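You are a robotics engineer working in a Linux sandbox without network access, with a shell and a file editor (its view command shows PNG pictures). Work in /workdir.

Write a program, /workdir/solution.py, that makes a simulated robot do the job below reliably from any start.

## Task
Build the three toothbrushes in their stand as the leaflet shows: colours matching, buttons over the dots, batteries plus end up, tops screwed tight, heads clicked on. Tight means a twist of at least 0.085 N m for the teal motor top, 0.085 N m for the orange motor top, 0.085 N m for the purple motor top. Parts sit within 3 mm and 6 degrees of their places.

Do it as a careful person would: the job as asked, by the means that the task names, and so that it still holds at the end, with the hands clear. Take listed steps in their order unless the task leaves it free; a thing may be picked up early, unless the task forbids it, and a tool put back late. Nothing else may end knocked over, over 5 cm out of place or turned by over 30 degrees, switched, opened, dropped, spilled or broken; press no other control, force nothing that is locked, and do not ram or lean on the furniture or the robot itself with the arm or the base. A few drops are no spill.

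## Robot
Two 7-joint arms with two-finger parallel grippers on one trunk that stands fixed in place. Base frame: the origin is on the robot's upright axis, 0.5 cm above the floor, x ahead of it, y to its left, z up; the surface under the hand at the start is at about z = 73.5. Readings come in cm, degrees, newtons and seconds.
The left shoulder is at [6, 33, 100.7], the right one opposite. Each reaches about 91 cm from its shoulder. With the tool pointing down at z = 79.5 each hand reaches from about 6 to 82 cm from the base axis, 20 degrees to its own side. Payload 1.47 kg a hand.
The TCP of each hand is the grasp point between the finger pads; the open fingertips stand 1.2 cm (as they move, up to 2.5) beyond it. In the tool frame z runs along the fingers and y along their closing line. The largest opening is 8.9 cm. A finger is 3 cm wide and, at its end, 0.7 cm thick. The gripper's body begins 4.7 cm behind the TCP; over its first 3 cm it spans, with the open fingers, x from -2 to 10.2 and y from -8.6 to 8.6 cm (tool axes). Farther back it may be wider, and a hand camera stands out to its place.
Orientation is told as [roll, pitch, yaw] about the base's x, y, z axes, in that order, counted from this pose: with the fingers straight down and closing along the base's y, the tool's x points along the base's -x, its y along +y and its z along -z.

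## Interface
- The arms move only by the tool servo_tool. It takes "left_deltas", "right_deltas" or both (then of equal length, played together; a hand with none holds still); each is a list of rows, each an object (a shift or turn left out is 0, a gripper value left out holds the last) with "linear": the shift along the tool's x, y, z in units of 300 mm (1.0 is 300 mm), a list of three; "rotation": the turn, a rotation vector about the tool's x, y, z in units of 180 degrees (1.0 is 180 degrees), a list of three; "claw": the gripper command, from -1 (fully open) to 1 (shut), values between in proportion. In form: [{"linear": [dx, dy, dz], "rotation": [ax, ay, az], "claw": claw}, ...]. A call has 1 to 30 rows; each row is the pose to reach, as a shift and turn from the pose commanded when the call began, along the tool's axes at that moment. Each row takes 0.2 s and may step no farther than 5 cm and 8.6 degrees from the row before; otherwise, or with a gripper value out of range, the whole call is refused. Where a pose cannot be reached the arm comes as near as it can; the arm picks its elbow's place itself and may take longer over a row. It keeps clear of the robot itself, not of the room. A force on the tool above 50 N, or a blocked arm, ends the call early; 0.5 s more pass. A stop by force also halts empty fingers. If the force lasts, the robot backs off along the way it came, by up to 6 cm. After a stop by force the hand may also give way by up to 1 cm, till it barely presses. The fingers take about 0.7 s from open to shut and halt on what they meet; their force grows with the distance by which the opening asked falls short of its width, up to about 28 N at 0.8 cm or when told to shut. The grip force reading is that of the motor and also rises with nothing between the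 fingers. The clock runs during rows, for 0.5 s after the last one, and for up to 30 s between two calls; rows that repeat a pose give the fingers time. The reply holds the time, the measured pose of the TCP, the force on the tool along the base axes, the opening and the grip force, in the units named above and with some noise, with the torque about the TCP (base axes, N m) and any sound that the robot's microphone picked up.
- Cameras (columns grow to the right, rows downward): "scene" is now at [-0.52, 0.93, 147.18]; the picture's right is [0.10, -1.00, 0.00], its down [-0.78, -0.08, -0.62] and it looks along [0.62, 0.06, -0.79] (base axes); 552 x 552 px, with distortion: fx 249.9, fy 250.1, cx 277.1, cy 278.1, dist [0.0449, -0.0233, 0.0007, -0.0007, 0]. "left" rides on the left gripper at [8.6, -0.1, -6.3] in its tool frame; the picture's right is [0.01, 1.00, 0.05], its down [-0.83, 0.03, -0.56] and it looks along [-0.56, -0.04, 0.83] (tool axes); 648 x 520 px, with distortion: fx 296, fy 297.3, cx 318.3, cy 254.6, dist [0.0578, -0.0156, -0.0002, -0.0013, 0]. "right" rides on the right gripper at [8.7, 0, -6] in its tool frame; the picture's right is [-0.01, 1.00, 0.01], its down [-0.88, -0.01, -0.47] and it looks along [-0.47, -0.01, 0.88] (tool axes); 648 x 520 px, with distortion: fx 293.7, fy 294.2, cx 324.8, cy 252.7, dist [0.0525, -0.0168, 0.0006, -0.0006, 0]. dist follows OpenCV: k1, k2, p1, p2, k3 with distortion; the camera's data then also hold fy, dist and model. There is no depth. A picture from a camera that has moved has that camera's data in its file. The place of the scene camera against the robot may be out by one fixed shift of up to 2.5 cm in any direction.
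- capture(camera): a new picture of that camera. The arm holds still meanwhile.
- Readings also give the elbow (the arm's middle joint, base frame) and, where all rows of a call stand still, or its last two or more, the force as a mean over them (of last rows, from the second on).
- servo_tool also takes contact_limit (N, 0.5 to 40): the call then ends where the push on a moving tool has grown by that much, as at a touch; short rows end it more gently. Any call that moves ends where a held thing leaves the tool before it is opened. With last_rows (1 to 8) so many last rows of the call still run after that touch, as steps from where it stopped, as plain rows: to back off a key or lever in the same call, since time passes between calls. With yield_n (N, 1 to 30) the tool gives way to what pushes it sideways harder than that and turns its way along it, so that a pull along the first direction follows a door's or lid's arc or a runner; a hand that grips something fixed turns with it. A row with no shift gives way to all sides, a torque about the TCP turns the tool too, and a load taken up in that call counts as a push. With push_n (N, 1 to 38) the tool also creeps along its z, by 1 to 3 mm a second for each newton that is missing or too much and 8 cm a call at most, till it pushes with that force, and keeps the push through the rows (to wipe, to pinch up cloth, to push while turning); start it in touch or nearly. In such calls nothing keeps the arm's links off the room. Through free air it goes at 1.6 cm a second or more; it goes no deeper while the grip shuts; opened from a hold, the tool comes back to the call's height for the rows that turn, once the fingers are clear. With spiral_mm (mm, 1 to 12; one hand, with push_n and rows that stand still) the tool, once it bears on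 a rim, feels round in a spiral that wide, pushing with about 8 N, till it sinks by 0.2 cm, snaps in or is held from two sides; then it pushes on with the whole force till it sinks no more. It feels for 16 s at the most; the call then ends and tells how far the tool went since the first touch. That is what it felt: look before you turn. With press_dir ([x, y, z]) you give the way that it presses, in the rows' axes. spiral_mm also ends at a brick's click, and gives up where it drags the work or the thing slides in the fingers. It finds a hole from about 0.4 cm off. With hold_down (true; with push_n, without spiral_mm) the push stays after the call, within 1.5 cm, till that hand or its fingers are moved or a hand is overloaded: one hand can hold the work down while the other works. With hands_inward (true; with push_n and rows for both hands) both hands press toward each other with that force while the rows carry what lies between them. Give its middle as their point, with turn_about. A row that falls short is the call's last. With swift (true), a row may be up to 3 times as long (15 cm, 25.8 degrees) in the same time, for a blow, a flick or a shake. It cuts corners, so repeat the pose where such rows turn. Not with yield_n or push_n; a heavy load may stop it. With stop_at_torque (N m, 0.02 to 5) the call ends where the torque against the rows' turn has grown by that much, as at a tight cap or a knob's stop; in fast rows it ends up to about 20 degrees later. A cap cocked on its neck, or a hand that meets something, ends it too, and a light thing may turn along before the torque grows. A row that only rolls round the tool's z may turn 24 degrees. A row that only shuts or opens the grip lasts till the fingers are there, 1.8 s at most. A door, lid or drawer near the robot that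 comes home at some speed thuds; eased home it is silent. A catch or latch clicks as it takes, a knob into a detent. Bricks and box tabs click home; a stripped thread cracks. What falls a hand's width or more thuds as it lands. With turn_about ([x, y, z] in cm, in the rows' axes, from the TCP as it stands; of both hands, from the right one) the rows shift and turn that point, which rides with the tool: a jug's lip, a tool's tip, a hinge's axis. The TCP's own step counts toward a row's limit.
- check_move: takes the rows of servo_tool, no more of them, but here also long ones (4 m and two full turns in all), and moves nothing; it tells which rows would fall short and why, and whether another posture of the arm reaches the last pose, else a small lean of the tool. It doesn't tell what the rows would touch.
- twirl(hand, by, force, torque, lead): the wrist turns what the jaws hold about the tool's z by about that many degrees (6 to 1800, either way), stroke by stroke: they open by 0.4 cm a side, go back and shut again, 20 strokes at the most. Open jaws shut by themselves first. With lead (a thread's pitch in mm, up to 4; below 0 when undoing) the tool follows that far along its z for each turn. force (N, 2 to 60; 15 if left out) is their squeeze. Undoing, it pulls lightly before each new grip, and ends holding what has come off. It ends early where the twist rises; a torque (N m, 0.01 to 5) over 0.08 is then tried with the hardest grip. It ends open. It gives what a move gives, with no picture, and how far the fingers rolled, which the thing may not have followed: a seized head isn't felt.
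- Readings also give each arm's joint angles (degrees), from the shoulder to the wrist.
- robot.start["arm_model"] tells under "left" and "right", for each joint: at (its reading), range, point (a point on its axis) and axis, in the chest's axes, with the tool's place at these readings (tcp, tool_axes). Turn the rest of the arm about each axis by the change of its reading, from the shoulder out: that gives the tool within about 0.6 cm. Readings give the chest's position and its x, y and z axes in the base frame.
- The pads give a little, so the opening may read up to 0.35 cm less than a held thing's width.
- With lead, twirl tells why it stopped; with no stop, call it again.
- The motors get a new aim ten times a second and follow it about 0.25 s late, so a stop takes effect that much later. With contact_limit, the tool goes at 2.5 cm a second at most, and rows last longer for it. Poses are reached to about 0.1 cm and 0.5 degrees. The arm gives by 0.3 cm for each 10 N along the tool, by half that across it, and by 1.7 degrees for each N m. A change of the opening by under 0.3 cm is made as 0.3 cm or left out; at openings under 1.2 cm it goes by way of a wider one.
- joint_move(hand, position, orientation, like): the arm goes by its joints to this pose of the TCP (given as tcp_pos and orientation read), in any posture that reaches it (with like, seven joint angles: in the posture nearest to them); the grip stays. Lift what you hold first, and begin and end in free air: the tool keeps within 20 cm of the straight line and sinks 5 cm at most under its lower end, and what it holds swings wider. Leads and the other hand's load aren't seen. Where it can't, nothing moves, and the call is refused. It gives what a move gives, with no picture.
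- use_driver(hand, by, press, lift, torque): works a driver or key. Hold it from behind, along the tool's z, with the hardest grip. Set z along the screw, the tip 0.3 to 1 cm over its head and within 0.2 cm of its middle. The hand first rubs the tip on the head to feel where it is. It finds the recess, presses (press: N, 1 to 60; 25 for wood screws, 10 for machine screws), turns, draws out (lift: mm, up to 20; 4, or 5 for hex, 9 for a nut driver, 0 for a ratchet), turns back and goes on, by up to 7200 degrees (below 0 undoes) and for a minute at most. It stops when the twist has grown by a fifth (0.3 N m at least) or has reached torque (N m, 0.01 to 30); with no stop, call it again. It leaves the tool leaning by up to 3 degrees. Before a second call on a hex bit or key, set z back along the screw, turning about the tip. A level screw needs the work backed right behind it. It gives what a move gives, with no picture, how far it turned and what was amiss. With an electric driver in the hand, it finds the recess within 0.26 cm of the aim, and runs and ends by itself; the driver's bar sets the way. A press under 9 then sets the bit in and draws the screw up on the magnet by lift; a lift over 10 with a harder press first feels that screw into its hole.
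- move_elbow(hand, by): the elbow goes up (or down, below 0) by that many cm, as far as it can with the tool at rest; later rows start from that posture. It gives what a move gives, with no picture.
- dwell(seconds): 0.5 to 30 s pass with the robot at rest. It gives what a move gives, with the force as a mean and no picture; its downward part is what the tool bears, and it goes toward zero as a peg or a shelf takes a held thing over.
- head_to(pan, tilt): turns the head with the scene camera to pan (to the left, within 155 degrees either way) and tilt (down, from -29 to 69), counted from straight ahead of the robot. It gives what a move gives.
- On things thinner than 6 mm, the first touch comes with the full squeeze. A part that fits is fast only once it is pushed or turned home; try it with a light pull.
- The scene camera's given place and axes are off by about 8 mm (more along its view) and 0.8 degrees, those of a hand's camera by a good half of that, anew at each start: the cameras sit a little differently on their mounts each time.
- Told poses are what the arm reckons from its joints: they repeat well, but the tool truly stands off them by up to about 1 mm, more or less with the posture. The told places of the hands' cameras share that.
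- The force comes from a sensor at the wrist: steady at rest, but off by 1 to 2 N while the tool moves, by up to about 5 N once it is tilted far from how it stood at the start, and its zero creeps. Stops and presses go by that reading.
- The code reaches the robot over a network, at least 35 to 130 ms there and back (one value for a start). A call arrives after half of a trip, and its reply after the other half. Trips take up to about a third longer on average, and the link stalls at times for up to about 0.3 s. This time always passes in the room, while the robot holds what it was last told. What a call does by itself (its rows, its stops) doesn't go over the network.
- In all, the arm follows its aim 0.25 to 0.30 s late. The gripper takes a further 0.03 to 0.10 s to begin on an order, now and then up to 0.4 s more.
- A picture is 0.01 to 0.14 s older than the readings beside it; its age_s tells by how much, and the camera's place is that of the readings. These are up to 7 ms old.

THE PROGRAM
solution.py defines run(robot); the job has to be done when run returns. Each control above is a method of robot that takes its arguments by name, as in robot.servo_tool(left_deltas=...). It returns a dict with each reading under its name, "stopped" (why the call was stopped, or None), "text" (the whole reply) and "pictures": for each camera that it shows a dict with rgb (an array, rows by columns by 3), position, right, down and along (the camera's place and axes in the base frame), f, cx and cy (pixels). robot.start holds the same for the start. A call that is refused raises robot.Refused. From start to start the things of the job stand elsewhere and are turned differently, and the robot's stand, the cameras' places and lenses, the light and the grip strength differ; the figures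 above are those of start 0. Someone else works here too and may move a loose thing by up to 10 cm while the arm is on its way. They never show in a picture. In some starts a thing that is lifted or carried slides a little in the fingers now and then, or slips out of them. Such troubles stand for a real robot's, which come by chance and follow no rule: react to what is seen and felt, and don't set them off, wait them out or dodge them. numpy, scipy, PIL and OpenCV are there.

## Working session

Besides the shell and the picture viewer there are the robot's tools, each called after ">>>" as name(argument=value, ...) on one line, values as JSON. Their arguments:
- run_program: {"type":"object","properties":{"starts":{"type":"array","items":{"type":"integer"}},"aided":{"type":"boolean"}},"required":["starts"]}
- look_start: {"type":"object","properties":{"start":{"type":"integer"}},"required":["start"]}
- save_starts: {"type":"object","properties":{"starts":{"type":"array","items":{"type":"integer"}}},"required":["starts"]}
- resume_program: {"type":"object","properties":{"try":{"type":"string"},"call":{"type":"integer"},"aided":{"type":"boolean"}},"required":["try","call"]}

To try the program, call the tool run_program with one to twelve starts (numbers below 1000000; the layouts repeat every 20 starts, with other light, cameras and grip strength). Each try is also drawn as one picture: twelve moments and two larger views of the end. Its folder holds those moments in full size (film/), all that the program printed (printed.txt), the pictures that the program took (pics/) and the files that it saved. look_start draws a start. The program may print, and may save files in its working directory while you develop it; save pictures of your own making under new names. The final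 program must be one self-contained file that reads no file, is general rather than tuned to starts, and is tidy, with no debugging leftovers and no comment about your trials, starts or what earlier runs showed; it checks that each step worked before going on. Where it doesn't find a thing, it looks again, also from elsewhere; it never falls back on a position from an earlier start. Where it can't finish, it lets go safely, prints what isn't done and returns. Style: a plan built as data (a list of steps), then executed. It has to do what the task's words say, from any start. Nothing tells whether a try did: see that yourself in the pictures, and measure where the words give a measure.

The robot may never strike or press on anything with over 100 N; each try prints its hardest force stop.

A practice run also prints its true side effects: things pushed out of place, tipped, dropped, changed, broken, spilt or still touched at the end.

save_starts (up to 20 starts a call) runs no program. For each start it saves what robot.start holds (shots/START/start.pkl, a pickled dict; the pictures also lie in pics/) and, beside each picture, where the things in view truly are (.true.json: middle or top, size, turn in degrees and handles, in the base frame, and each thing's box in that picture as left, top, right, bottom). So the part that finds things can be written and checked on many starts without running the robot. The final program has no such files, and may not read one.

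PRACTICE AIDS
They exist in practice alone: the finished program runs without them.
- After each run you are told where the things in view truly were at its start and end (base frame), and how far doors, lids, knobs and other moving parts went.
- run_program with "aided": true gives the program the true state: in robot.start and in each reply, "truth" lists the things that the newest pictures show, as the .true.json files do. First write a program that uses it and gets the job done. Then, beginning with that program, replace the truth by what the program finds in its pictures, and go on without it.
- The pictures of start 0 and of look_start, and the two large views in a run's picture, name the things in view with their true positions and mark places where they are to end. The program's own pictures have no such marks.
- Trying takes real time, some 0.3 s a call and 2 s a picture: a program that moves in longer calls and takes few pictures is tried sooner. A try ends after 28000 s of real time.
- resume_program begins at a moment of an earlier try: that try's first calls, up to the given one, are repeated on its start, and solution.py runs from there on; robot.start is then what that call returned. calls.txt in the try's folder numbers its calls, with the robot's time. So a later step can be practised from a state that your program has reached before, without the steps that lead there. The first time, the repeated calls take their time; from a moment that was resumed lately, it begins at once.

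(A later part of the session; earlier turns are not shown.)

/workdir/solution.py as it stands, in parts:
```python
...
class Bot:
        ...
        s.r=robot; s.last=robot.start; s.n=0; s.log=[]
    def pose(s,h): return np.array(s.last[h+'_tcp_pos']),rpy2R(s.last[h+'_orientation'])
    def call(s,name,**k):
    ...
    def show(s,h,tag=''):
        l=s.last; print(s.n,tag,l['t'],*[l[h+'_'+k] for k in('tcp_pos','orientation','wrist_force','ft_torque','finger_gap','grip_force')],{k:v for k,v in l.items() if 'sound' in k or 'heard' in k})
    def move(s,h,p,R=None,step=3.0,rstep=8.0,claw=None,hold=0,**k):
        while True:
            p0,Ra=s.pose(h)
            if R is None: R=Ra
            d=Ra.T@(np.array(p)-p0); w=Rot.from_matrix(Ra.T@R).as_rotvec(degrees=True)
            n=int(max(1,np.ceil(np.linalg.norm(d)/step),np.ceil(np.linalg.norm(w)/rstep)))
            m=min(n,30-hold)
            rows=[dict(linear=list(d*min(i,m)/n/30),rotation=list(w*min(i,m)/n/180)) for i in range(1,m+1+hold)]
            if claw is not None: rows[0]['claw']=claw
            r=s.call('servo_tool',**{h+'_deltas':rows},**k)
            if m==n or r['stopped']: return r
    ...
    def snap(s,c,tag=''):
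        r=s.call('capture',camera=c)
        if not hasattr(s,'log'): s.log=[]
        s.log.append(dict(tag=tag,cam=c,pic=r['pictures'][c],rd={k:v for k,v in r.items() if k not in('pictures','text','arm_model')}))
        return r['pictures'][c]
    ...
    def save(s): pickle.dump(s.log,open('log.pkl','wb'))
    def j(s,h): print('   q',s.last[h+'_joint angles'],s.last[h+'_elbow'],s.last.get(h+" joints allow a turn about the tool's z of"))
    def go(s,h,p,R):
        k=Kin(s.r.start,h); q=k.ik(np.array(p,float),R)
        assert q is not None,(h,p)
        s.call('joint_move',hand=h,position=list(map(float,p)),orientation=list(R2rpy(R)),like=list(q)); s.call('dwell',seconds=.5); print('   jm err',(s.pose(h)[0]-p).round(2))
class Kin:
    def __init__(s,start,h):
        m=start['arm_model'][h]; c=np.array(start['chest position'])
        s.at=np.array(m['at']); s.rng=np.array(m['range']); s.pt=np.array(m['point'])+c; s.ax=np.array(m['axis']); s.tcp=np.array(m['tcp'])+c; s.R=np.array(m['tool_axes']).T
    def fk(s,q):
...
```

View /workdir/pics/m.png

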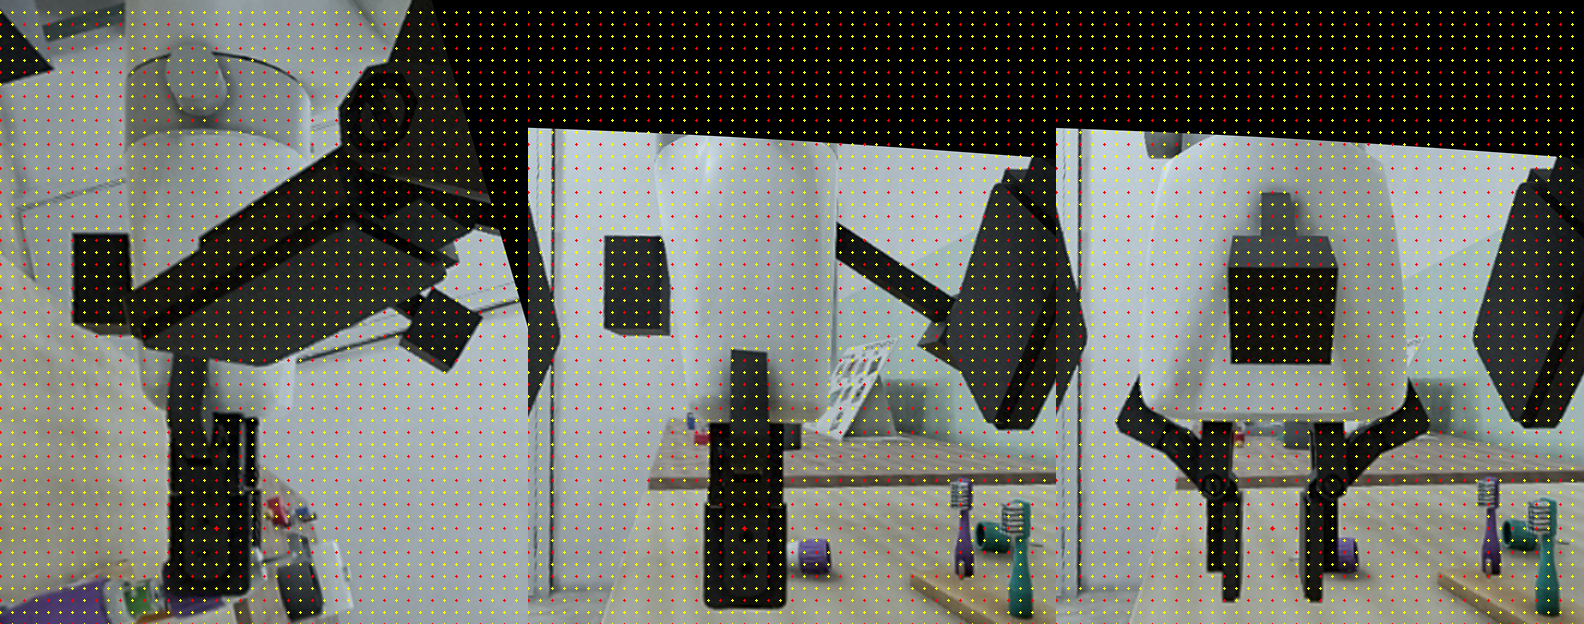

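```bash
cd /workdir; df -h . | tail -1; mkdir -p src; cat > src/10_geometry.py <<'E'


# ------------------------------------------------------------------ geometry
# Lengths are in cm, angles in degrees, poses are 4 x 4 matrices in the base frame.

DOWN = np.diag([-1.0, 1.0, -1.0, 1.0])  # the tool at roll = pitch = yaw = 0


def frame(rotation=np.eye(3), origin=(0, 0, 0)):
    pose = np.eye(4)
    pose[:3, :3], pose[:3, 3] = rotation, origin
    return pose


def shift(x=0.0, y=0.0, z=0.0):
    return frame(origin=(x, y, z))


def turn(x=0.0, y=0.0, z=0.0):
    """The turn by this rotation vector."""
    return frame(Rotation.from_rotvec([x, y, z], degrees=True).as_matrix())


def turned_about(point, angle, pose):
    """The pose, swung about the vertical through a point."""
    return shift(*point) @ turn(z=angle) @ inv(shift(*point)) @ pose


def apply(pose, points):
    return np.asarray(points, float) @ pose[:3, :3].T + pose[:3, 3]


def rotvec(pose):
    return Rotation.from_matrix(pose[:3, :3]).as_rotvec(degrees=True)


def heading(vector):
    return np.degrees(np.arctan2(vector[1], vector[0]))


def wrap(angle):
    return (angle + 180) % 360 - 180


def grid(*axes):
    """All combinations of the values on the axes, one to a row."""
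    return np.stack(np.meshgrid(*axes, indexing="ij"), -1).reshape(-1, len(axes)).astype(float)
E
cat > src/40_arm.py <<'E'


# ---------------------------------------------------------------------- arms

MAX_GAP = 8.88
TIP = 2.5  # how far the nearly shut fingertips stand beyond the TCP
PAD = 1.55  # half the width of a finger pad
TRAVEL_MARGIN = 1.2


class Link:
    """The robot's controls, with its newest readings."""

    def __init__(self, robot):
        self.robot = robot
        self.state = dict(robot.start)

    def __call__(self, control, **arguments):
        try:
            reply = getattr(self.robot, control)(**arguments)
        except self.robot.Refused as refusal:
            raise Setback(f"{control} was refused: {refusal}") from None
        self.state.update(reply)
        return reply


class Chain:
    """Kinematics of one arm, for many postures at once."""

    def __init__(self, model, chest):
        self.zero = np.array(model["at"])
        self.low, self.high = (np.array(model["range"]) + [7, -7]).T
        self.low[3] = 38  # short of the stretched elbow, where the arm would lock
        self.points = apply(chest, model["point"])
        self.axes = np.array(model["axis"]) @ chest[:3, :3].T
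        self.tool = chest @ frame(np.transpose(model["tool_axes"]), model["tcp"])
        self.shoulder = self.points[0]

    def forward(self, postures):
        """The tool's poses, and a point and the axis of each joint."""
        rotation, origin = np.tile(np.eye(3), (len(postures), 1, 1)), 0
        points, axes = [], []
        for point, axis, angles in zip(self.points, self.axes, np.radians(postures - self.zero).T):
            points.append(rotation @ point + origin)
            axes.append(rotation @ axis)
            rotation = rotation @ Rotation.from_rotvec(np.outer(angles, axis)).as_matrix()
            origin = points[-1] - rotation @ point
        moved = np.tile(np.eye(4), (len(postures), 1, 1))
        moved[:, :3, :3], moved[:, :3, 3] = rotation, origin
        return moved @ self.tool, np.stack(points, 1), np.stack(axes, 1)

    def follow(self, postures, goals, tidy_steps=0):
        """The postures that lead from these to the goals, and which of them get there.

        During the tidy steps the elbow is also drawn to its highest place.
        """
        postures, goals = np.array(postures, float), np.array(goals)
        for step in range(tidy_steps + 12):
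            tools, points, axes = self.forward(postures)
            twist = Rotation.from_matrix(goals[:, :3, :3] @ tools[:, :3, :3].mT).as_rotvec()
            error = np.hstack([goals[:, :3, 3] - tools[:, :3, 3], 30 * twist])
            jacobian = np.dstack([np.cross(axes, tools[:, None, :3, 3] - points), 30 * axes]).mT
            pull = np.radians(postures) * [0, 0, -0.6, 0, -0.08, 0, 0] * (step < tidy_steps)
            rest = error[..., None] - jacobian @ pull[..., None]
            damped = jacobian @ jacobian.mT + 0.3 * np.eye(6)
            change = np.degrees(pull + (jacobian.mT @ np.linalg.solve(damped, rest))[..., 0])
            postures += change / np.maximum(1, abs(change).max(1, keepdims=True) / 25)
            if step < tidy_steps:
                postures[:, 6] = wrap(postures[:, 6])
            postures[:, :6] = np.clip(postures, self.low, self.high)[:, :6]
        return postures, (norm(error, axis=1) < 0.05) & (abs(postures[:, 6]) < self.high[6])

    def solve(self, goals):
        """The most natural posture for each goal, and which goals are in reach."""
        wrists = [(0, 50), (75, 50), (-75, 50), (0, -35)]
        goals = np.repeat(goals, len(wrists), axis=0)
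        seeds = np.tile([0.0, 20, 0, 110, 0, 0, 0], (len(goals), 1))
        seeds[:, 0] = heading((goals[:, :3, 3] - self.shoulder).T) * self.axes[0, 2]
        seeds[:, 4:6] = wrists * (len(goals) // len(wrists))
        roll = self.forward(seeds)[0][:, :3, :3].mT @ goals[:, :3, :3]
        roll = heading([roll[:, 0, 0] + roll[:, 1, 1], roll[:, 1, 0] - roll[:, 0, 1]])
        seeds[:, 6] = roll * np.sign(self.axes[6] @ self.tool[:3, 2])
        postures, reached = self.follow(seeds, goals, tidy_steps=20)
        cost = np.where(reached, abs(postures) @ [0, 0, 1, 0, 0.2, 0, 0.1], np.inf)
        best = cost.reshape(-1, len(wrists)).argmin(1) + np.arange(0, len(goals), len(wrists))
        return postures[best], reached[best] & (abs(postures[best, 2]) < 70)


def hand_boxes(gap):
    """The gripper as boxes (low and high corner) in the tool's frame; the pads come first."""
    half = gap / 2
    tip = np.sqrt(5.5 ** 2 - (half - 0.9) ** 2) - 3  # the fingers swing on 5.5 cm links
    boxes = []
    for width, inner, outer, back, front in [(PAD, 0, 0.7, 4, 0), (0.85, 0.7, 1.4, 4, 0.5),
                                             (1.5, 0, 2.7, 5.6, 3.8), (1.5, 0, 5.4, 8.5, 5.3)]:
        boxes.append([(-width, half + inner, tip - back), (width, half + outer, tip - front)])
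        boxes.append([(-width, -half - outer, tip - back), (width, -half - inner, tip - front)])
    return np.array(boxes + [
        [(-3, -5.8, -7.5), (3, 5.8, -4.6)],  # palm
        [(-4, -6.5, -16), (4, 6.5, -7.5)],  # body
        [(-5.5, -2.2, -12.5), (8, 2.2, -8)],  # plug and camera bracket
        [(7, -2.3, -10.7), (11.4, 2.3, -5.7)],  # camera
    ])


def hand_clearance(tools, boxes, obstacles):
    """For each pose of the tool, the distance from its boxes to the nearest obstacle point."""
    middles, halves = boxes.mean(1), (boxes[:, 1] - boxes[:, 0]) / 2
    clearances = []
    for tool in tools:
        near = apply(inv(tool), obstacles[norm(obstacles - tool[:3, 3], axis=1) < 22])
        outside = np.maximum(abs(near[:, None] - middles) - halves, 0)
        clearances.append(norm(outside, axis=2).min(initial=5))
    return np.array(clearances)


def lowest(tools, boxes):
    """For each pose of the tool, the height of the lowest corner of its boxes."""
    tools = np.array(tools)
    up, halves = tools[:, 2, :3], (boxes[:, 1] - boxes[:, 0]) / 2
    return (up @ boxes.mean(1).T - abs(up) @ halves.T).min(1) + tools[:, 2, 3]


class Arm:
    """One arm with its gripper and its camera."""

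    def __init__(self, link, side, world):
        self.link, self.side, self.world = link, side, world
        chest = frame(np.transpose(link.state["chest axes"]), link.state["chest position"])
        self.chain = Chain(link.state["arm_model"][side], chest)
        self.outward = np.sign(self.chain.shoulder[1])
        self.aim = self.pose  # the commanded pose, which rows count from
        self.mount = np.zeros(7)  # corrects the camera's told place, axes and focal length
        self.held = None  # the part between the fingers
        self.hold = None  # its pose in the tool's frame

    def read(self, name):
        return self.link.state[f"{self.side}_{name}"]

    @property
    def pose(self):
        rotation = Rotation.from_euler("xyz", self.read("orientation"), degrees=True)
        return frame(rotation.as_matrix(), self.read("tcp_pos")) @ DOWN

    @property
    def posture(self):
        return np.array(self.read("joint angles"))

    @property
    def gap(self):
        return self.read("finger_gap")

    def distance(self, point):
        return norm(point[:2] - self.chain.shoulder[:2])

    def bearing(self, point):
        return heading(point[:2] - self.chain.shoulder[:2])

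    def boxes(self):
        """The gripper as it is now, with what it holds."""
        if not self.held:
            return hand_boxes(self.gap)
        points = apply(self.hold, self.world.scale * HULLS[self.held.kind])
        return np.vstack([hand_boxes(self.gap), [[points.min(0), points.max(0)]]])

    def clearance(self, postures, boxes, obstacles):
        """For each posture, how far hand, wrist and forearm keep from the obstacles."""
        tools, points, axes = self.chain.forward(np.array(postures))
        tcp, along, wrist = tools[:, :3, 3], tools[:, :3, 2], points[:, 5]
        clearances = hand_clearance(tools, boxes, obstacles)
        for start, end, radius in [(tcp - 18 * along, tcp - 25 * along, 5.0),
                                   (wrist - 3 * axes[:, 5], wrist + 3 * axes[:, 5], 5.5),
                                   (wrist, points[:, 3], 5.5)]:
            span, offsets = (end - start)[:, None], obstacles[::3] - start[:, None]
            share = np.clip((offsets * span).sum(2) / (span ** 2).sum(2), 0, 1)
            to_things = norm(offsets - share[..., None] * span, axis=2).min(1, initial=20)
            to_table = np.minimum(start[:, 2], end[:, 2]) - self.world.table
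            clearances = np.minimum(clearances, np.minimum(to_things, to_table) - radius)
        return clearances

    def travel(self, goal, posture=None):
        """Go through free air to a pose, rising as far as the things on the way demand."""
        if posture is None:
            (posture,), (reached,) = self.chain.solve([goal])
            if not reached:
                raise Setback(f"a pose is out of the {self.side} hand's reach")
        for rise in (0, 4, 8, 13, 18):
            way = self.way(goal, posture, rise)
            if self.is_free(way):
                break
        else:
            raise Setback(f"the {self.side} hand has no free way")
        stops = [stop for start, end in pairwise(way) for stop in self.legs(start, end)]
        for tool, stop in zip([*self.chain.forward(np.array(stops))[0][:-1], goal], stops):
            angles = Rotation.from_matrix((tool @ DOWN)[:3, :3]).as_euler("xyz", degrees=True)
            reply = self.link("joint_move", hand=self.side, position=tool[:3, 3].tolist(),
                              orientation=angles.tolist(), like=stop.tolist())
            self.aim = self.pose if reply["stopped"] else tool
            if reply["stopped"]:
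                raise Setback(f"the {self.side} hand was stopped: {reply['stopped']}")

    def way(self, goal, posture, rise):
        """Postures from here to a goal, with both ends first lifted to a common height."""
        height = min(self.pose[2, 3], goal[2, 3]) + rise
        way = [self.posture]
        for tool, end in ((self.pose, self.posture), (goal, posture)):
            if height > tool[2, 3] + 1:
                lifted = self.chain.follow([end], [shift(z=height - tool[2, 3]) @ tool])[0][0]
                way.append(np.clip(lifted, self.chain.low, self.chain.high))
        return way + [posture]

    def is_free(self, way):
        path = np.vstack([np.linspace(start, end, 3 + int(abs(end - start).max() / 4))
                          for start, end in pairwise(way)])
        over_table = lowest(self.chain.forward(path)[0], self.boxes()) - self.world.table
        room = np.minimum(self.clearance(path, self.boxes(), self.world.obstacles()),
                          over_table - CLUTTER_HEIGHT)
        return room.min() >= min(TRAVEL_MARGIN, room[0] - 0.2, room[-1] - 0.2)

    def legs(self, start, end):
        """Split a move by the joints so that the tool stays near the chord of each leg."""
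        track = self.chain.forward(np.linspace(start, end, 11))[0][:, :3, 3]
        bulge = norm(track - np.linspace(track[0], track[-1], 11), axis=1).max()
        if bulge < 12 and track[:, 2].min() > track[[0, -1], 2].min() - 3:
            return [end]
        return self.legs(start, (start + end) / 2) + self.legs((start + end) / 2, end)

    def servo(self, rows, **options):
        return self.link("servo_tool", **{f"{self.side}_deltas": rows}, **options)

    def slide(self, goal, step=2.0, **options):
        """Go to a nearby pose in a straight line; true if something stopped the hand."""
        move = inv(self.aim) @ goal
        linear, rotation = move[:3, 3], rotvec(move)
        if norm(rotation) < 0.4:  # finer than the arm can turn
            rotation = np.zeros(3)
        count = int(np.clip(np.ceil(max(norm(linear) / step, norm(rotation) / 5)), 1, 30))
        rows = [{"linear": (linear * share / 30).tolist(),
                 "rotation": (rotation * share / 180).tolist()}
                for share in np.arange(1, count + 1) / count]
        stopped = self.servo(rows, **options)["stopped"]
        self.aim = self.aim @ shift(*linear) @ turn(*rotation)
        if stopped or norm(self.aim[:3, 3] - self.pose[:3, 3]) > 0.5:
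            self.aim = self.pose
            return True
        return False

    def set_gap(self, gap):
        self.servo([{"claw": 1 - 2 * min(gap, MAX_GAP) / MAX_GAP}])

    def look(self):
        """A picture by the hand's camera, once the arm has come to rest."""
        self.link("dwell", seconds=0.5)
        return View(self.link("capture", camera=self.side)["pictures"][self.side], self)

    def park(self):
        place = self.chain.shoulder + [28, 16 * self.outward, 1]
        if norm(self.pose[:3, 3] - place) > 3:
            self.travel(shift(*place) @ turn(z=self.bearing(place) + 180) @ DOWN)
E
cat > src/00_head.py <<'E'
"""Build three toothbrushes in their stand: handles, batteries, motor tops, brush heads.

The hand cameras survey the table and are calibrated on the stand's three dots. Each part is
located by fitting its shape to close views, carried to its place and checked there. A part that
lies on its side, or that one hand cannot take all the way, is set down in between.
"""
from dataclasses import dataclass, replace
from itertools import combinations, pairwise, permutations, product

import cv2
import numpy as np
from numpy.linalg import inv, norm
from scipy.optimize import least_squares
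from scipy.spatial.transform import Rotation


class Setback(Exception):
    """A step did not work out as it should; it may be tried again."""
E
cat > src/20_shapes.py <<'E'


# -------------------------------------------------------------------- shapes
# The set's measures at scale 1. A part's frame lies in the middle of its foot, with z along
# its axis and -y to its front (button, bristles); the stand's lies under its middle socket.

COLOURS = ("teal", "orange", "purple")


def lathe(*rings, sides=32):
    """The points of rings round the z axis, each (height, radius) or (height, x, y radius)."""
    angles = np.arange(sides) * 2 * np.pi / sides
    return np.vstack([np.c_[ring[1] * np.cos(angles), ring[-1] * np.sin(angles), [ring[0]] * sides]
                      for ring in rings])


# Each kind of part as convex pieces: (finish, points). "paint" is the part's own colour.
SHAPES = {
    "handle": [("paint", lathe((0, 1.13, 0.88), (3.4, 1.23), (6.5, 1.23))),
               ("white", lathe((6.5, 0.93), (7.37, 0.93)))],
    "battery": [("black", lathe((0, 0.7), (3.5, 0.7))),
                ("paint", lathe((3.5, 0.7), (4.8, 0.7))),
                ("steel", lathe((4.8, 0.7), (4.88, 0.68)))],
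    "top": [("paint", lathe((0, 1.2), (0.2, 1.27), (2.25, 1.27))),
            ("white", lathe((2.25, 1.25), (3.3, 1.05), (4.15, 0.6))),
            ("steel", lathe((4.15, 0.15), (5.5, 0.15)))],
    "head": [("paint", lathe((0, 0.5), (1.0, 0.65), (3.3, 0.3))),
             ("paint", lathe((3.3, 0.3), (4.7, 0.28))),
             ("paint", grid((-0.55, 0.55), (-0.22, 0.22), (4.7, 6.87))),
             ("white", grid((-0.47, 0.47), (-1.1, -0.22), (4.85, 6.75)))],
}
HULLS = {kind: np.vstack([points[::4] if len(points) > 8 else points for _, points in pieces]) for kind, pieces in SHAPES.items()}
CLUTTER_HEIGHT = 5.4
E
cat > dev/harness.py <<'E'


# ===== development harness (not part of the final file)
import pickle as _pickle, time as _time
_LOG=[]
class _Proxy:
    def __init__(s,r): s._r=r; s.start=r.start; s.Refused=r.Refused; _LOG.append(('start',{},_strip(r.start)))
    def __getattr__(s,n):
        def f(**k):
            try: rep=getattr(s._r,n)(**k)
            except s.Refused as e:
                _LOG.append((n,k,{'refused':str(e)})); raise
            _LOG.append((n,k,_strip(rep)))
            if rep.get('heard') and rep['heard']!='snap': dbg('HEARD',rep['heard'])
            if rep.get('stopped') and 'as much as was asked' not in rep['stopped']: dbg('STOP',n,rep['stopped'])
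            return rep
        return f
def _strip(r):
    d={k:v for k,v in r.items() if k not in('pictures','text')}
    d['pictures']={c:{a:b for a,b in p.items() if a!='rgb'} for c,p in r.get('pictures',{}).items()}
    return d
_DBG=[]
def dbg(*a):
    t=next((l[2]['t'] for l in _LOG[::-1] if 't' in l[2]),0)
    with np.printoptions(precision=2,suppress=True,linewidth=200):
        _DBG.append(f'[{len(_LOG)-1} {t:.0f}s] '+' '.join(f'{x:.2f}' if isinstance(x,float) else str(x) for x in a))
    if globals().get('_ECHO'): print(_DBG[-1])
_run=run
def run(robot):
    t=_time.time()
    try: _run(_Proxy(robot))
    finally:
        if not globals().get('_ECHO'):
            dbg('real s',_time.time()-t,'cpu',_time.process_time())
            _pickle.dump(_LOG,open('log.pkl','wb')); open('dbg.txt','w').write('\n'.join(_DBG)+'\n')
E
cat > dev/collect.py <<'E'

class View:
    def __init__(s,pic,arm): pass
class W:
    scale=1
    def __init__(s): s.T={}; s.table=74.7
    def upd(s,tr):
        for t in tr or []: s.T[t['name'],tuple(t['centre']) if t['name']=='toothbrush battery' else 0]=t
    def obstacles(s):
        P=[np.zeros((0,3))]
        for t in s.T.values():
            h=np.array(t['size'])/2; M=shift(*t['centre'])@turn(z=t['yaw'])
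            if t['name']=='leaflet':
                g=grid(np.arange(-21,21.1,2),np.arange(0,1.01,.07)); P.append(apply(M,np.c_[g[:,0],-9.65+g[:,1]*14,-13.25+26.5*g[:,1]]))
            else: P.append(apply(M,grid(*[np.linspace(-a,a,int(a)+2) for a in h])))
        return np.vstack(P)
def orbit(arm,point,height,tilts,n):
    out=[]
    for yaw in range(0,360,30):
        b=arm.bearing(point)
        G=[shift(*point)@turn(z=b)@turn(y=-lean)@turn(z=yaw+15)@turn(*tilts[yaw//60%len(tilts)])@shift(z=height)@DOWN for lean in(0,10,20,30,40,50)]
        q,ok=arm.chain.solve(G); ok&=arm.clearance(q,arm.boxes(),arm.world.obstacles())>1.5
        ok&=lowest(G,arm.boxes())>arm.world.table+6
        if ok.any(): i=ok.argmax(); out.append((G[i],q[i]))
    out=sorted(out,key=lambda o:o[1][6])
    return [out[i] for i in sorted(set(np.linspace(0,len(out)-1,2*n+1).round().astype(int)[1::2]))] if out else []
def run(robot):
    link=Link(robot); w=W(); w.upd(robot.start['truth'])
    arms=[Arm(link,s,w) for s in('left','right')]
    def tr(arm,*a):
        try: arm.travel(*a); return True
        except Setback as e: dbg('SETBACK',e); print(e)
    def look(arm,tag): arm.look(); _LOG[-1][1]['tag']=tag; w.upd(link.state['truth'])
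    arms[1].park()
    for arm in arms:
        arm.set_gap(0.0)
        for rad,az,lean in[(36,15,10),(50,12,45),(50,-15,45),(50,-40,45),(38,-48,10),(36,-15,10)]:
            tr(arm,shift(*arm.chain.shoulder[:2],98)@turn(z=az*arm.outward)@shift(rad)@turn(z=180)@turn(y=lean)@DOWN); look(arm,'survey')
        arm.park()
    rng=np.random.default_rng(int(robot.start['left_tcp_pos'][0]*100))
    for arm in arms:
        st=w.T['toothbrush stand',0]; w.table=st['foot_top_z'][0]
        for g,q in orbit(arm,np.array(st['centre']),10,[(15,20,0),(-15,-5,0),(0,25,0),(15,-5,0),(-15,20,0),(0,-10,0)],6):
            if tr(arm,g,q): look(arm,'cal')
        arm.set_gap(4.0)
        for k in(('handle','battery') if arm.side=='left' else('top','head')):
            c=[t for t in w.T.values() if t['name'].endswith(k) and arm.distance(np.array(t['centre']))<86]
            t=c[rng.integers(len(c))]
            for g,q in orbit(arm,np.array(t['centre'][:2]+[max(t['foot_top_z'][1],w.table+4)]),5,[(0,0,0)],3):
                if tr(arm,g,q): look(arm,(t['name'],t['centre']))
        arm.park()
E
cat src/00_head.py src/10_geometry.py src/20_shapes.py src/40_arm.py dev/collect.py dev/harness.py > solution.py; python3 -c "import solution"
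```

```text
/dev/vda        252G  1.7G   80G   3% /
```

>>> run_program(starts=[19], aided=true)

```text
start 19: the program ran to its end; ended at 169 s after 123 calls; force stops 0; side effects: none; picture: runs/016_start19/film.png
truly, at the start (base frame, cm): toothbrush stand middle [71.8, -5.1, 75.1], turned 12.0 degrees; teal toothbrush handle middle [78.3, 11.9, 77.0], turned 84.0 degrees; toothbrush battery middle [49.6, 18.5, 75.9], turned 108.0 degrees; orange toothbrush handle middle [52.3, 5.1, 77.0], turned -167.0 degrees; toothbrush battery middle [52.2, 26.3, 75.9], turned -19.0 degrees; purple toothbrush handle middle [70.7, 12.7, 77.0], turned -179.0 degrees; toothbrush battery middle [57.6, 19.8, 75.9], turned 167.0 degrees; teal motor top middle [55.6, -26.2, 74.5], turned 52.0 degrees; teal brush head middle [65.8, -23.9, 78.0], turned -99.0 degrees; orange motor top middle [51.2, -16.0, 74.5], turned -128.0 degrees; orange brush head middle [68.7, -21.4, 78.0], turned -116.0 degrees; purple motor top middle [64.2, -34.8, 74.5], turned -107.0 degrees; purple brush head middle [71.5, -16.3, 78.0], turned -123.0 degrees; peg block middle [69.7, -19.2, 74.6], turned -117.0 degrees; battery block middle [80.2, 26.7, 74.2], turned -133.0 degrees; leaflet middle [97.6, -16.1, 86.6], turned -88.0 degrees
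truly, at the end (base frame, cm): toothbrush stand middle [71.8, -5.1, 75.1], turned 12.0 degrees; teal toothbrush handle middle [78.3, 11.9, 77.0], turned 84.0 degrees; toothbrush battery middle [49.6, 18.5, 75.9], turned 108.0 degrees; orange toothbrush handle middle [52.3, 5.1, 77.0], turned -167.0 degrees; toothbrush battery middle [52.2, 26.3, 75.9], turned -19.0 degrees; purple toothbrush handle middle [70.7, 12.7, 77.0], turned -179.0 degrees; toothbrush battery middle [57.6, 19.8, 75.9], turned 167.0 degrees; teal motor top middle [55.6, -26.2, 74.5], turned 52.0 degrees; teal brush head middle [65.8, -23.9, 78.0], turned -99.0 degrees; orange motor top middle [51.2, -16.0, 74.5], turned -128.0 degrees; orange brush head middle [68.7, -21.4, 78.0], turned -116.0 degrees; purple motor top middle [64.2, -34.8, 74.5], turned -107.0 degrees; purple brush head middle [71.5, -16.3, 78.0], turned -123.0 degrees
```

```bash
cd /workdir && ls -la . src dev runs && cat src/00_head.py src/10_geometry.py src/20_shapes.py
```

```text
.:
total 64
drwxr-xr-x  8 agent agent  4096 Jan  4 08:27 .
drwxr-xr-x 22 root  root   4096 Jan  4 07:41 ..
drwxr-xr-x  2 agent agent  4096 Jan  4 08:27 dev
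drwxr-xr-x  2 agent agent  4096 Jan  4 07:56 pics
drwxr-xr-x 16 agent agent  4096 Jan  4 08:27 runs
drwxr-xr-x 28 agent agent  4096 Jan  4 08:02 shots
-rw-r--r--  1 agent agent 20668 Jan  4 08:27 solution.py
drwxr-xr-x  2 agent agent  4096 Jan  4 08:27 src
drwxr-xr-x  3 agent agent  4096 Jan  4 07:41 start0
-rw-r--r--  1 agent agent   620 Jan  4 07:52 tab.py
-rw-r--r--  1 agent agent  1180 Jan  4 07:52 tab2.py

dev:
total 44
drwxr-xr-x 2 agent agent 4096 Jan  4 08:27 .
drwxr-xr-x 8 agent agent 4096 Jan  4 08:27 ..
-rw-r--r-- 1 agent agent  701 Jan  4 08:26 cal0.pkl
-rw-r--r-- 1 agent agent 2204 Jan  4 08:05 cal0.py
-rw-r--r-- 1 agent agent 2712 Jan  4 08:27 collect.py
-rw-r--r-- 1 agent agent 1003 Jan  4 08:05 geo0.py
-rw-r--r-- 1 agent agent 1496 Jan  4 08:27 harness.py
-rw-r--r-- 1 agent agent 4493 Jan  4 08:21 lib0.py
-rw-r--r-- 1 agent agent  860 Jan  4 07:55 mos.py
-rw-r--r-- 1 agent agent  252 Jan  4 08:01 truth.py

runs:
total 64
drwxr-xr-x 16 agent agent 4096 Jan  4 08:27 .
drwxr-xr-x  8 agent agent 4096 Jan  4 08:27 ..
drwxr-xr-x  3 agent agent 4096 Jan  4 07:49 002_start1
drwxr-xr-x  4 agent agent 4096 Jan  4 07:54 003_start0
drwxr-xr-x  4 agent agent 4096 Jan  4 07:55 004_start0
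drwxr-xr-x  4 agent agent 4096 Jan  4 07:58 005_start0
drwxr-xr-x  4 agent agent 4096 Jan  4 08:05 007_start0
drwxr-xr-x  4 agent agent 4096 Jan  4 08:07 008_start0
drwxr-xr-x  4 agent agent 4096 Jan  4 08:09 009_start0
drwxr-xr-x  4 agent agent 4096 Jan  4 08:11 010_start0
drwxr-xr-x  4 agent agent 4096 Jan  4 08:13 011_start0
drwxr-xr-x  4 agent agent 4096 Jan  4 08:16 012_start0
drwxr-xr-x  4 agent agent 4096 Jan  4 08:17 013_start0
drwxr-xr-x  4 agent agent 4096 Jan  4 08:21 014_start0
drwxr-xr-x  3 agent agent 4096 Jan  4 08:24 015_start0
drwxr-xr-x  4 agent agent 4096 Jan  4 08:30 016_start19

src:
total 36
drwxr-xr-x 2 agent agent  4096 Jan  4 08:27 .
drwxr-xr-x 8 agent agent  4096 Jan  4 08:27 ..
-rw-r--r-- 1 agent agent   730 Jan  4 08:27 00_head.py
-rw-r--r-- 1 agent agent  1275 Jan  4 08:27 10_geometry.py
-rw-r--r-- 1 agent agent  1659 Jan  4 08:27 20_shapes.py
-rw-r--r-- 1 agent agent 12796 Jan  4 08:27 40_arm.py
"""Build three toothbrushes in their stand: handles, batteries, motor tops, brush heads.

The hand cameras survey the table and are calibrated on the stand's three dots. Each part is
located by fitting its shape to close views, carried to its place and checked there. A part that
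lies on its side, or that one hand cannot take all the way, is set down in between.
"""
from dataclasses import dataclass, replace
from itertools import combinations, pairwise, permutations, product

import cv2
import numpy as np
from numpy.linalg import inv, norm
from scipy.optimize import least_squares
from scipy.spatial.transform import Rotation


class Setback(Exception):
    """A step did not work out as it should; it may be tried again."""


# ------------------------------------------------------------------ geometry
# Lengths are in cm, angles in degrees, poses are 4 x 4 matrices in the base frame.

DOWN = np.diag([-1.0, 1.0, -1.0, 1.0])  # the tool at roll = pitch = yaw = 0


def frame(rotation=np.eye(3), origin=(0, 0, 0)):
    pose = np.eye(4)
    pose[:3, :3], pose[:3, 3] = rotation, origin
    return pose


def shift(x=0.0, y=0.0, z=0.0):
    return frame(origin=(x, y, z))


def turn(x=0.0, y=0.0, z=0.0):
    """The turn by this rotation vector."""
    return frame(Rotation.from_rotvec([x, y, z], degrees=True).as_matrix())


def turned_about(point, angle, pose):
    """The pose, swung about the vertical through a point."""
    return shift(*point) @ turn(z=angle) @ inv(shift(*point)) @ pose


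def apply(pose, points):
    return np.asarray(points, float) @ pose[:3, :3].T + pose[:3, 3]


def rotvec(pose):
    return Rotation.from_matrix(pose[:3, :3]).as_rotvec(degrees=True)


def heading(vector):
    return np.degrees(np.arctan2(vector[1], vector[0]))


def wrap(angle):
    return (angle + 180) % 360 - 180


def grid(*axes):
    """All combinations of the values on the axes, one to a row."""
    return np.stack(np.meshgrid(*axes, indexing="ij"), -1).reshape(-1, len(axes)).astype(float)


# -------------------------------------------------------------------- shapes
# The set's measures at scale 1. A part's frame lies in the middle of its foot, with z along
# its axis and -y to its front (button, bristles); the stand's lies under its middle socket.

COLOURS = ("teal", "orange", "purple")


def lathe(*rings, sides=32):
    """The points of rings round the z axis, each (height, radius) or (height, x, y radius)."""
    angles = np.arange(sides) * 2 * np.pi / sides
    return np.vstack([np.c_[ring[1] * np.cos(angles), ring[-1] * np.sin(angles), [ring[0]] * sides]
                      for ring in rings])


# Each kind of part as convex pieces: (finish, points). "paint" is the part's own colour.
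SHAPES = {
    "handle": [("paint", lathe((0, 1.13, 0.88), (3.4, 1.23), (6.5, 1.23))),
               ("white", lathe((6.5, 0.93), (7.37, 0.93)))],
    "battery": [("black", lathe((0, 0.7), (3.5, 0.7))),
                ("paint", lathe((3.5, 0.7), (4.8, 0.7))),
                ("steel", lathe((4.8, 0.7), (4.88, 0.68)))],
    "top": [("paint", lathe((0, 1.2), (0.2, 1.27), (2.25, 1.27))),
            ("white", lathe((2.25, 1.25), (3.3, 1.05), (4.15, 0.6))),
            ("steel", lathe((4.15, 0.15), (5.5, 0.15)))],
    "head": [("paint", lathe((0, 0.5), (1.0, 0.65), (3.3, 0.3))),
             ("paint", lathe((3.3, 0.3), (4.7, 0.28))),
             ("paint", grid((-0.55, 0.55), (-0.22, 0.22), (4.7, 6.87))),
             ("white", grid((-0.47, 0.47), (-1.1, -0.22), (4.85, 6.75)))],
}
HULLS = {kind: np.vstack([points[::4] if len(points) > 8 else points for _, points in pieces]) for kind, pieces in SHAPES.items()}
CLUTTER_HEIGHT = 5.4
```

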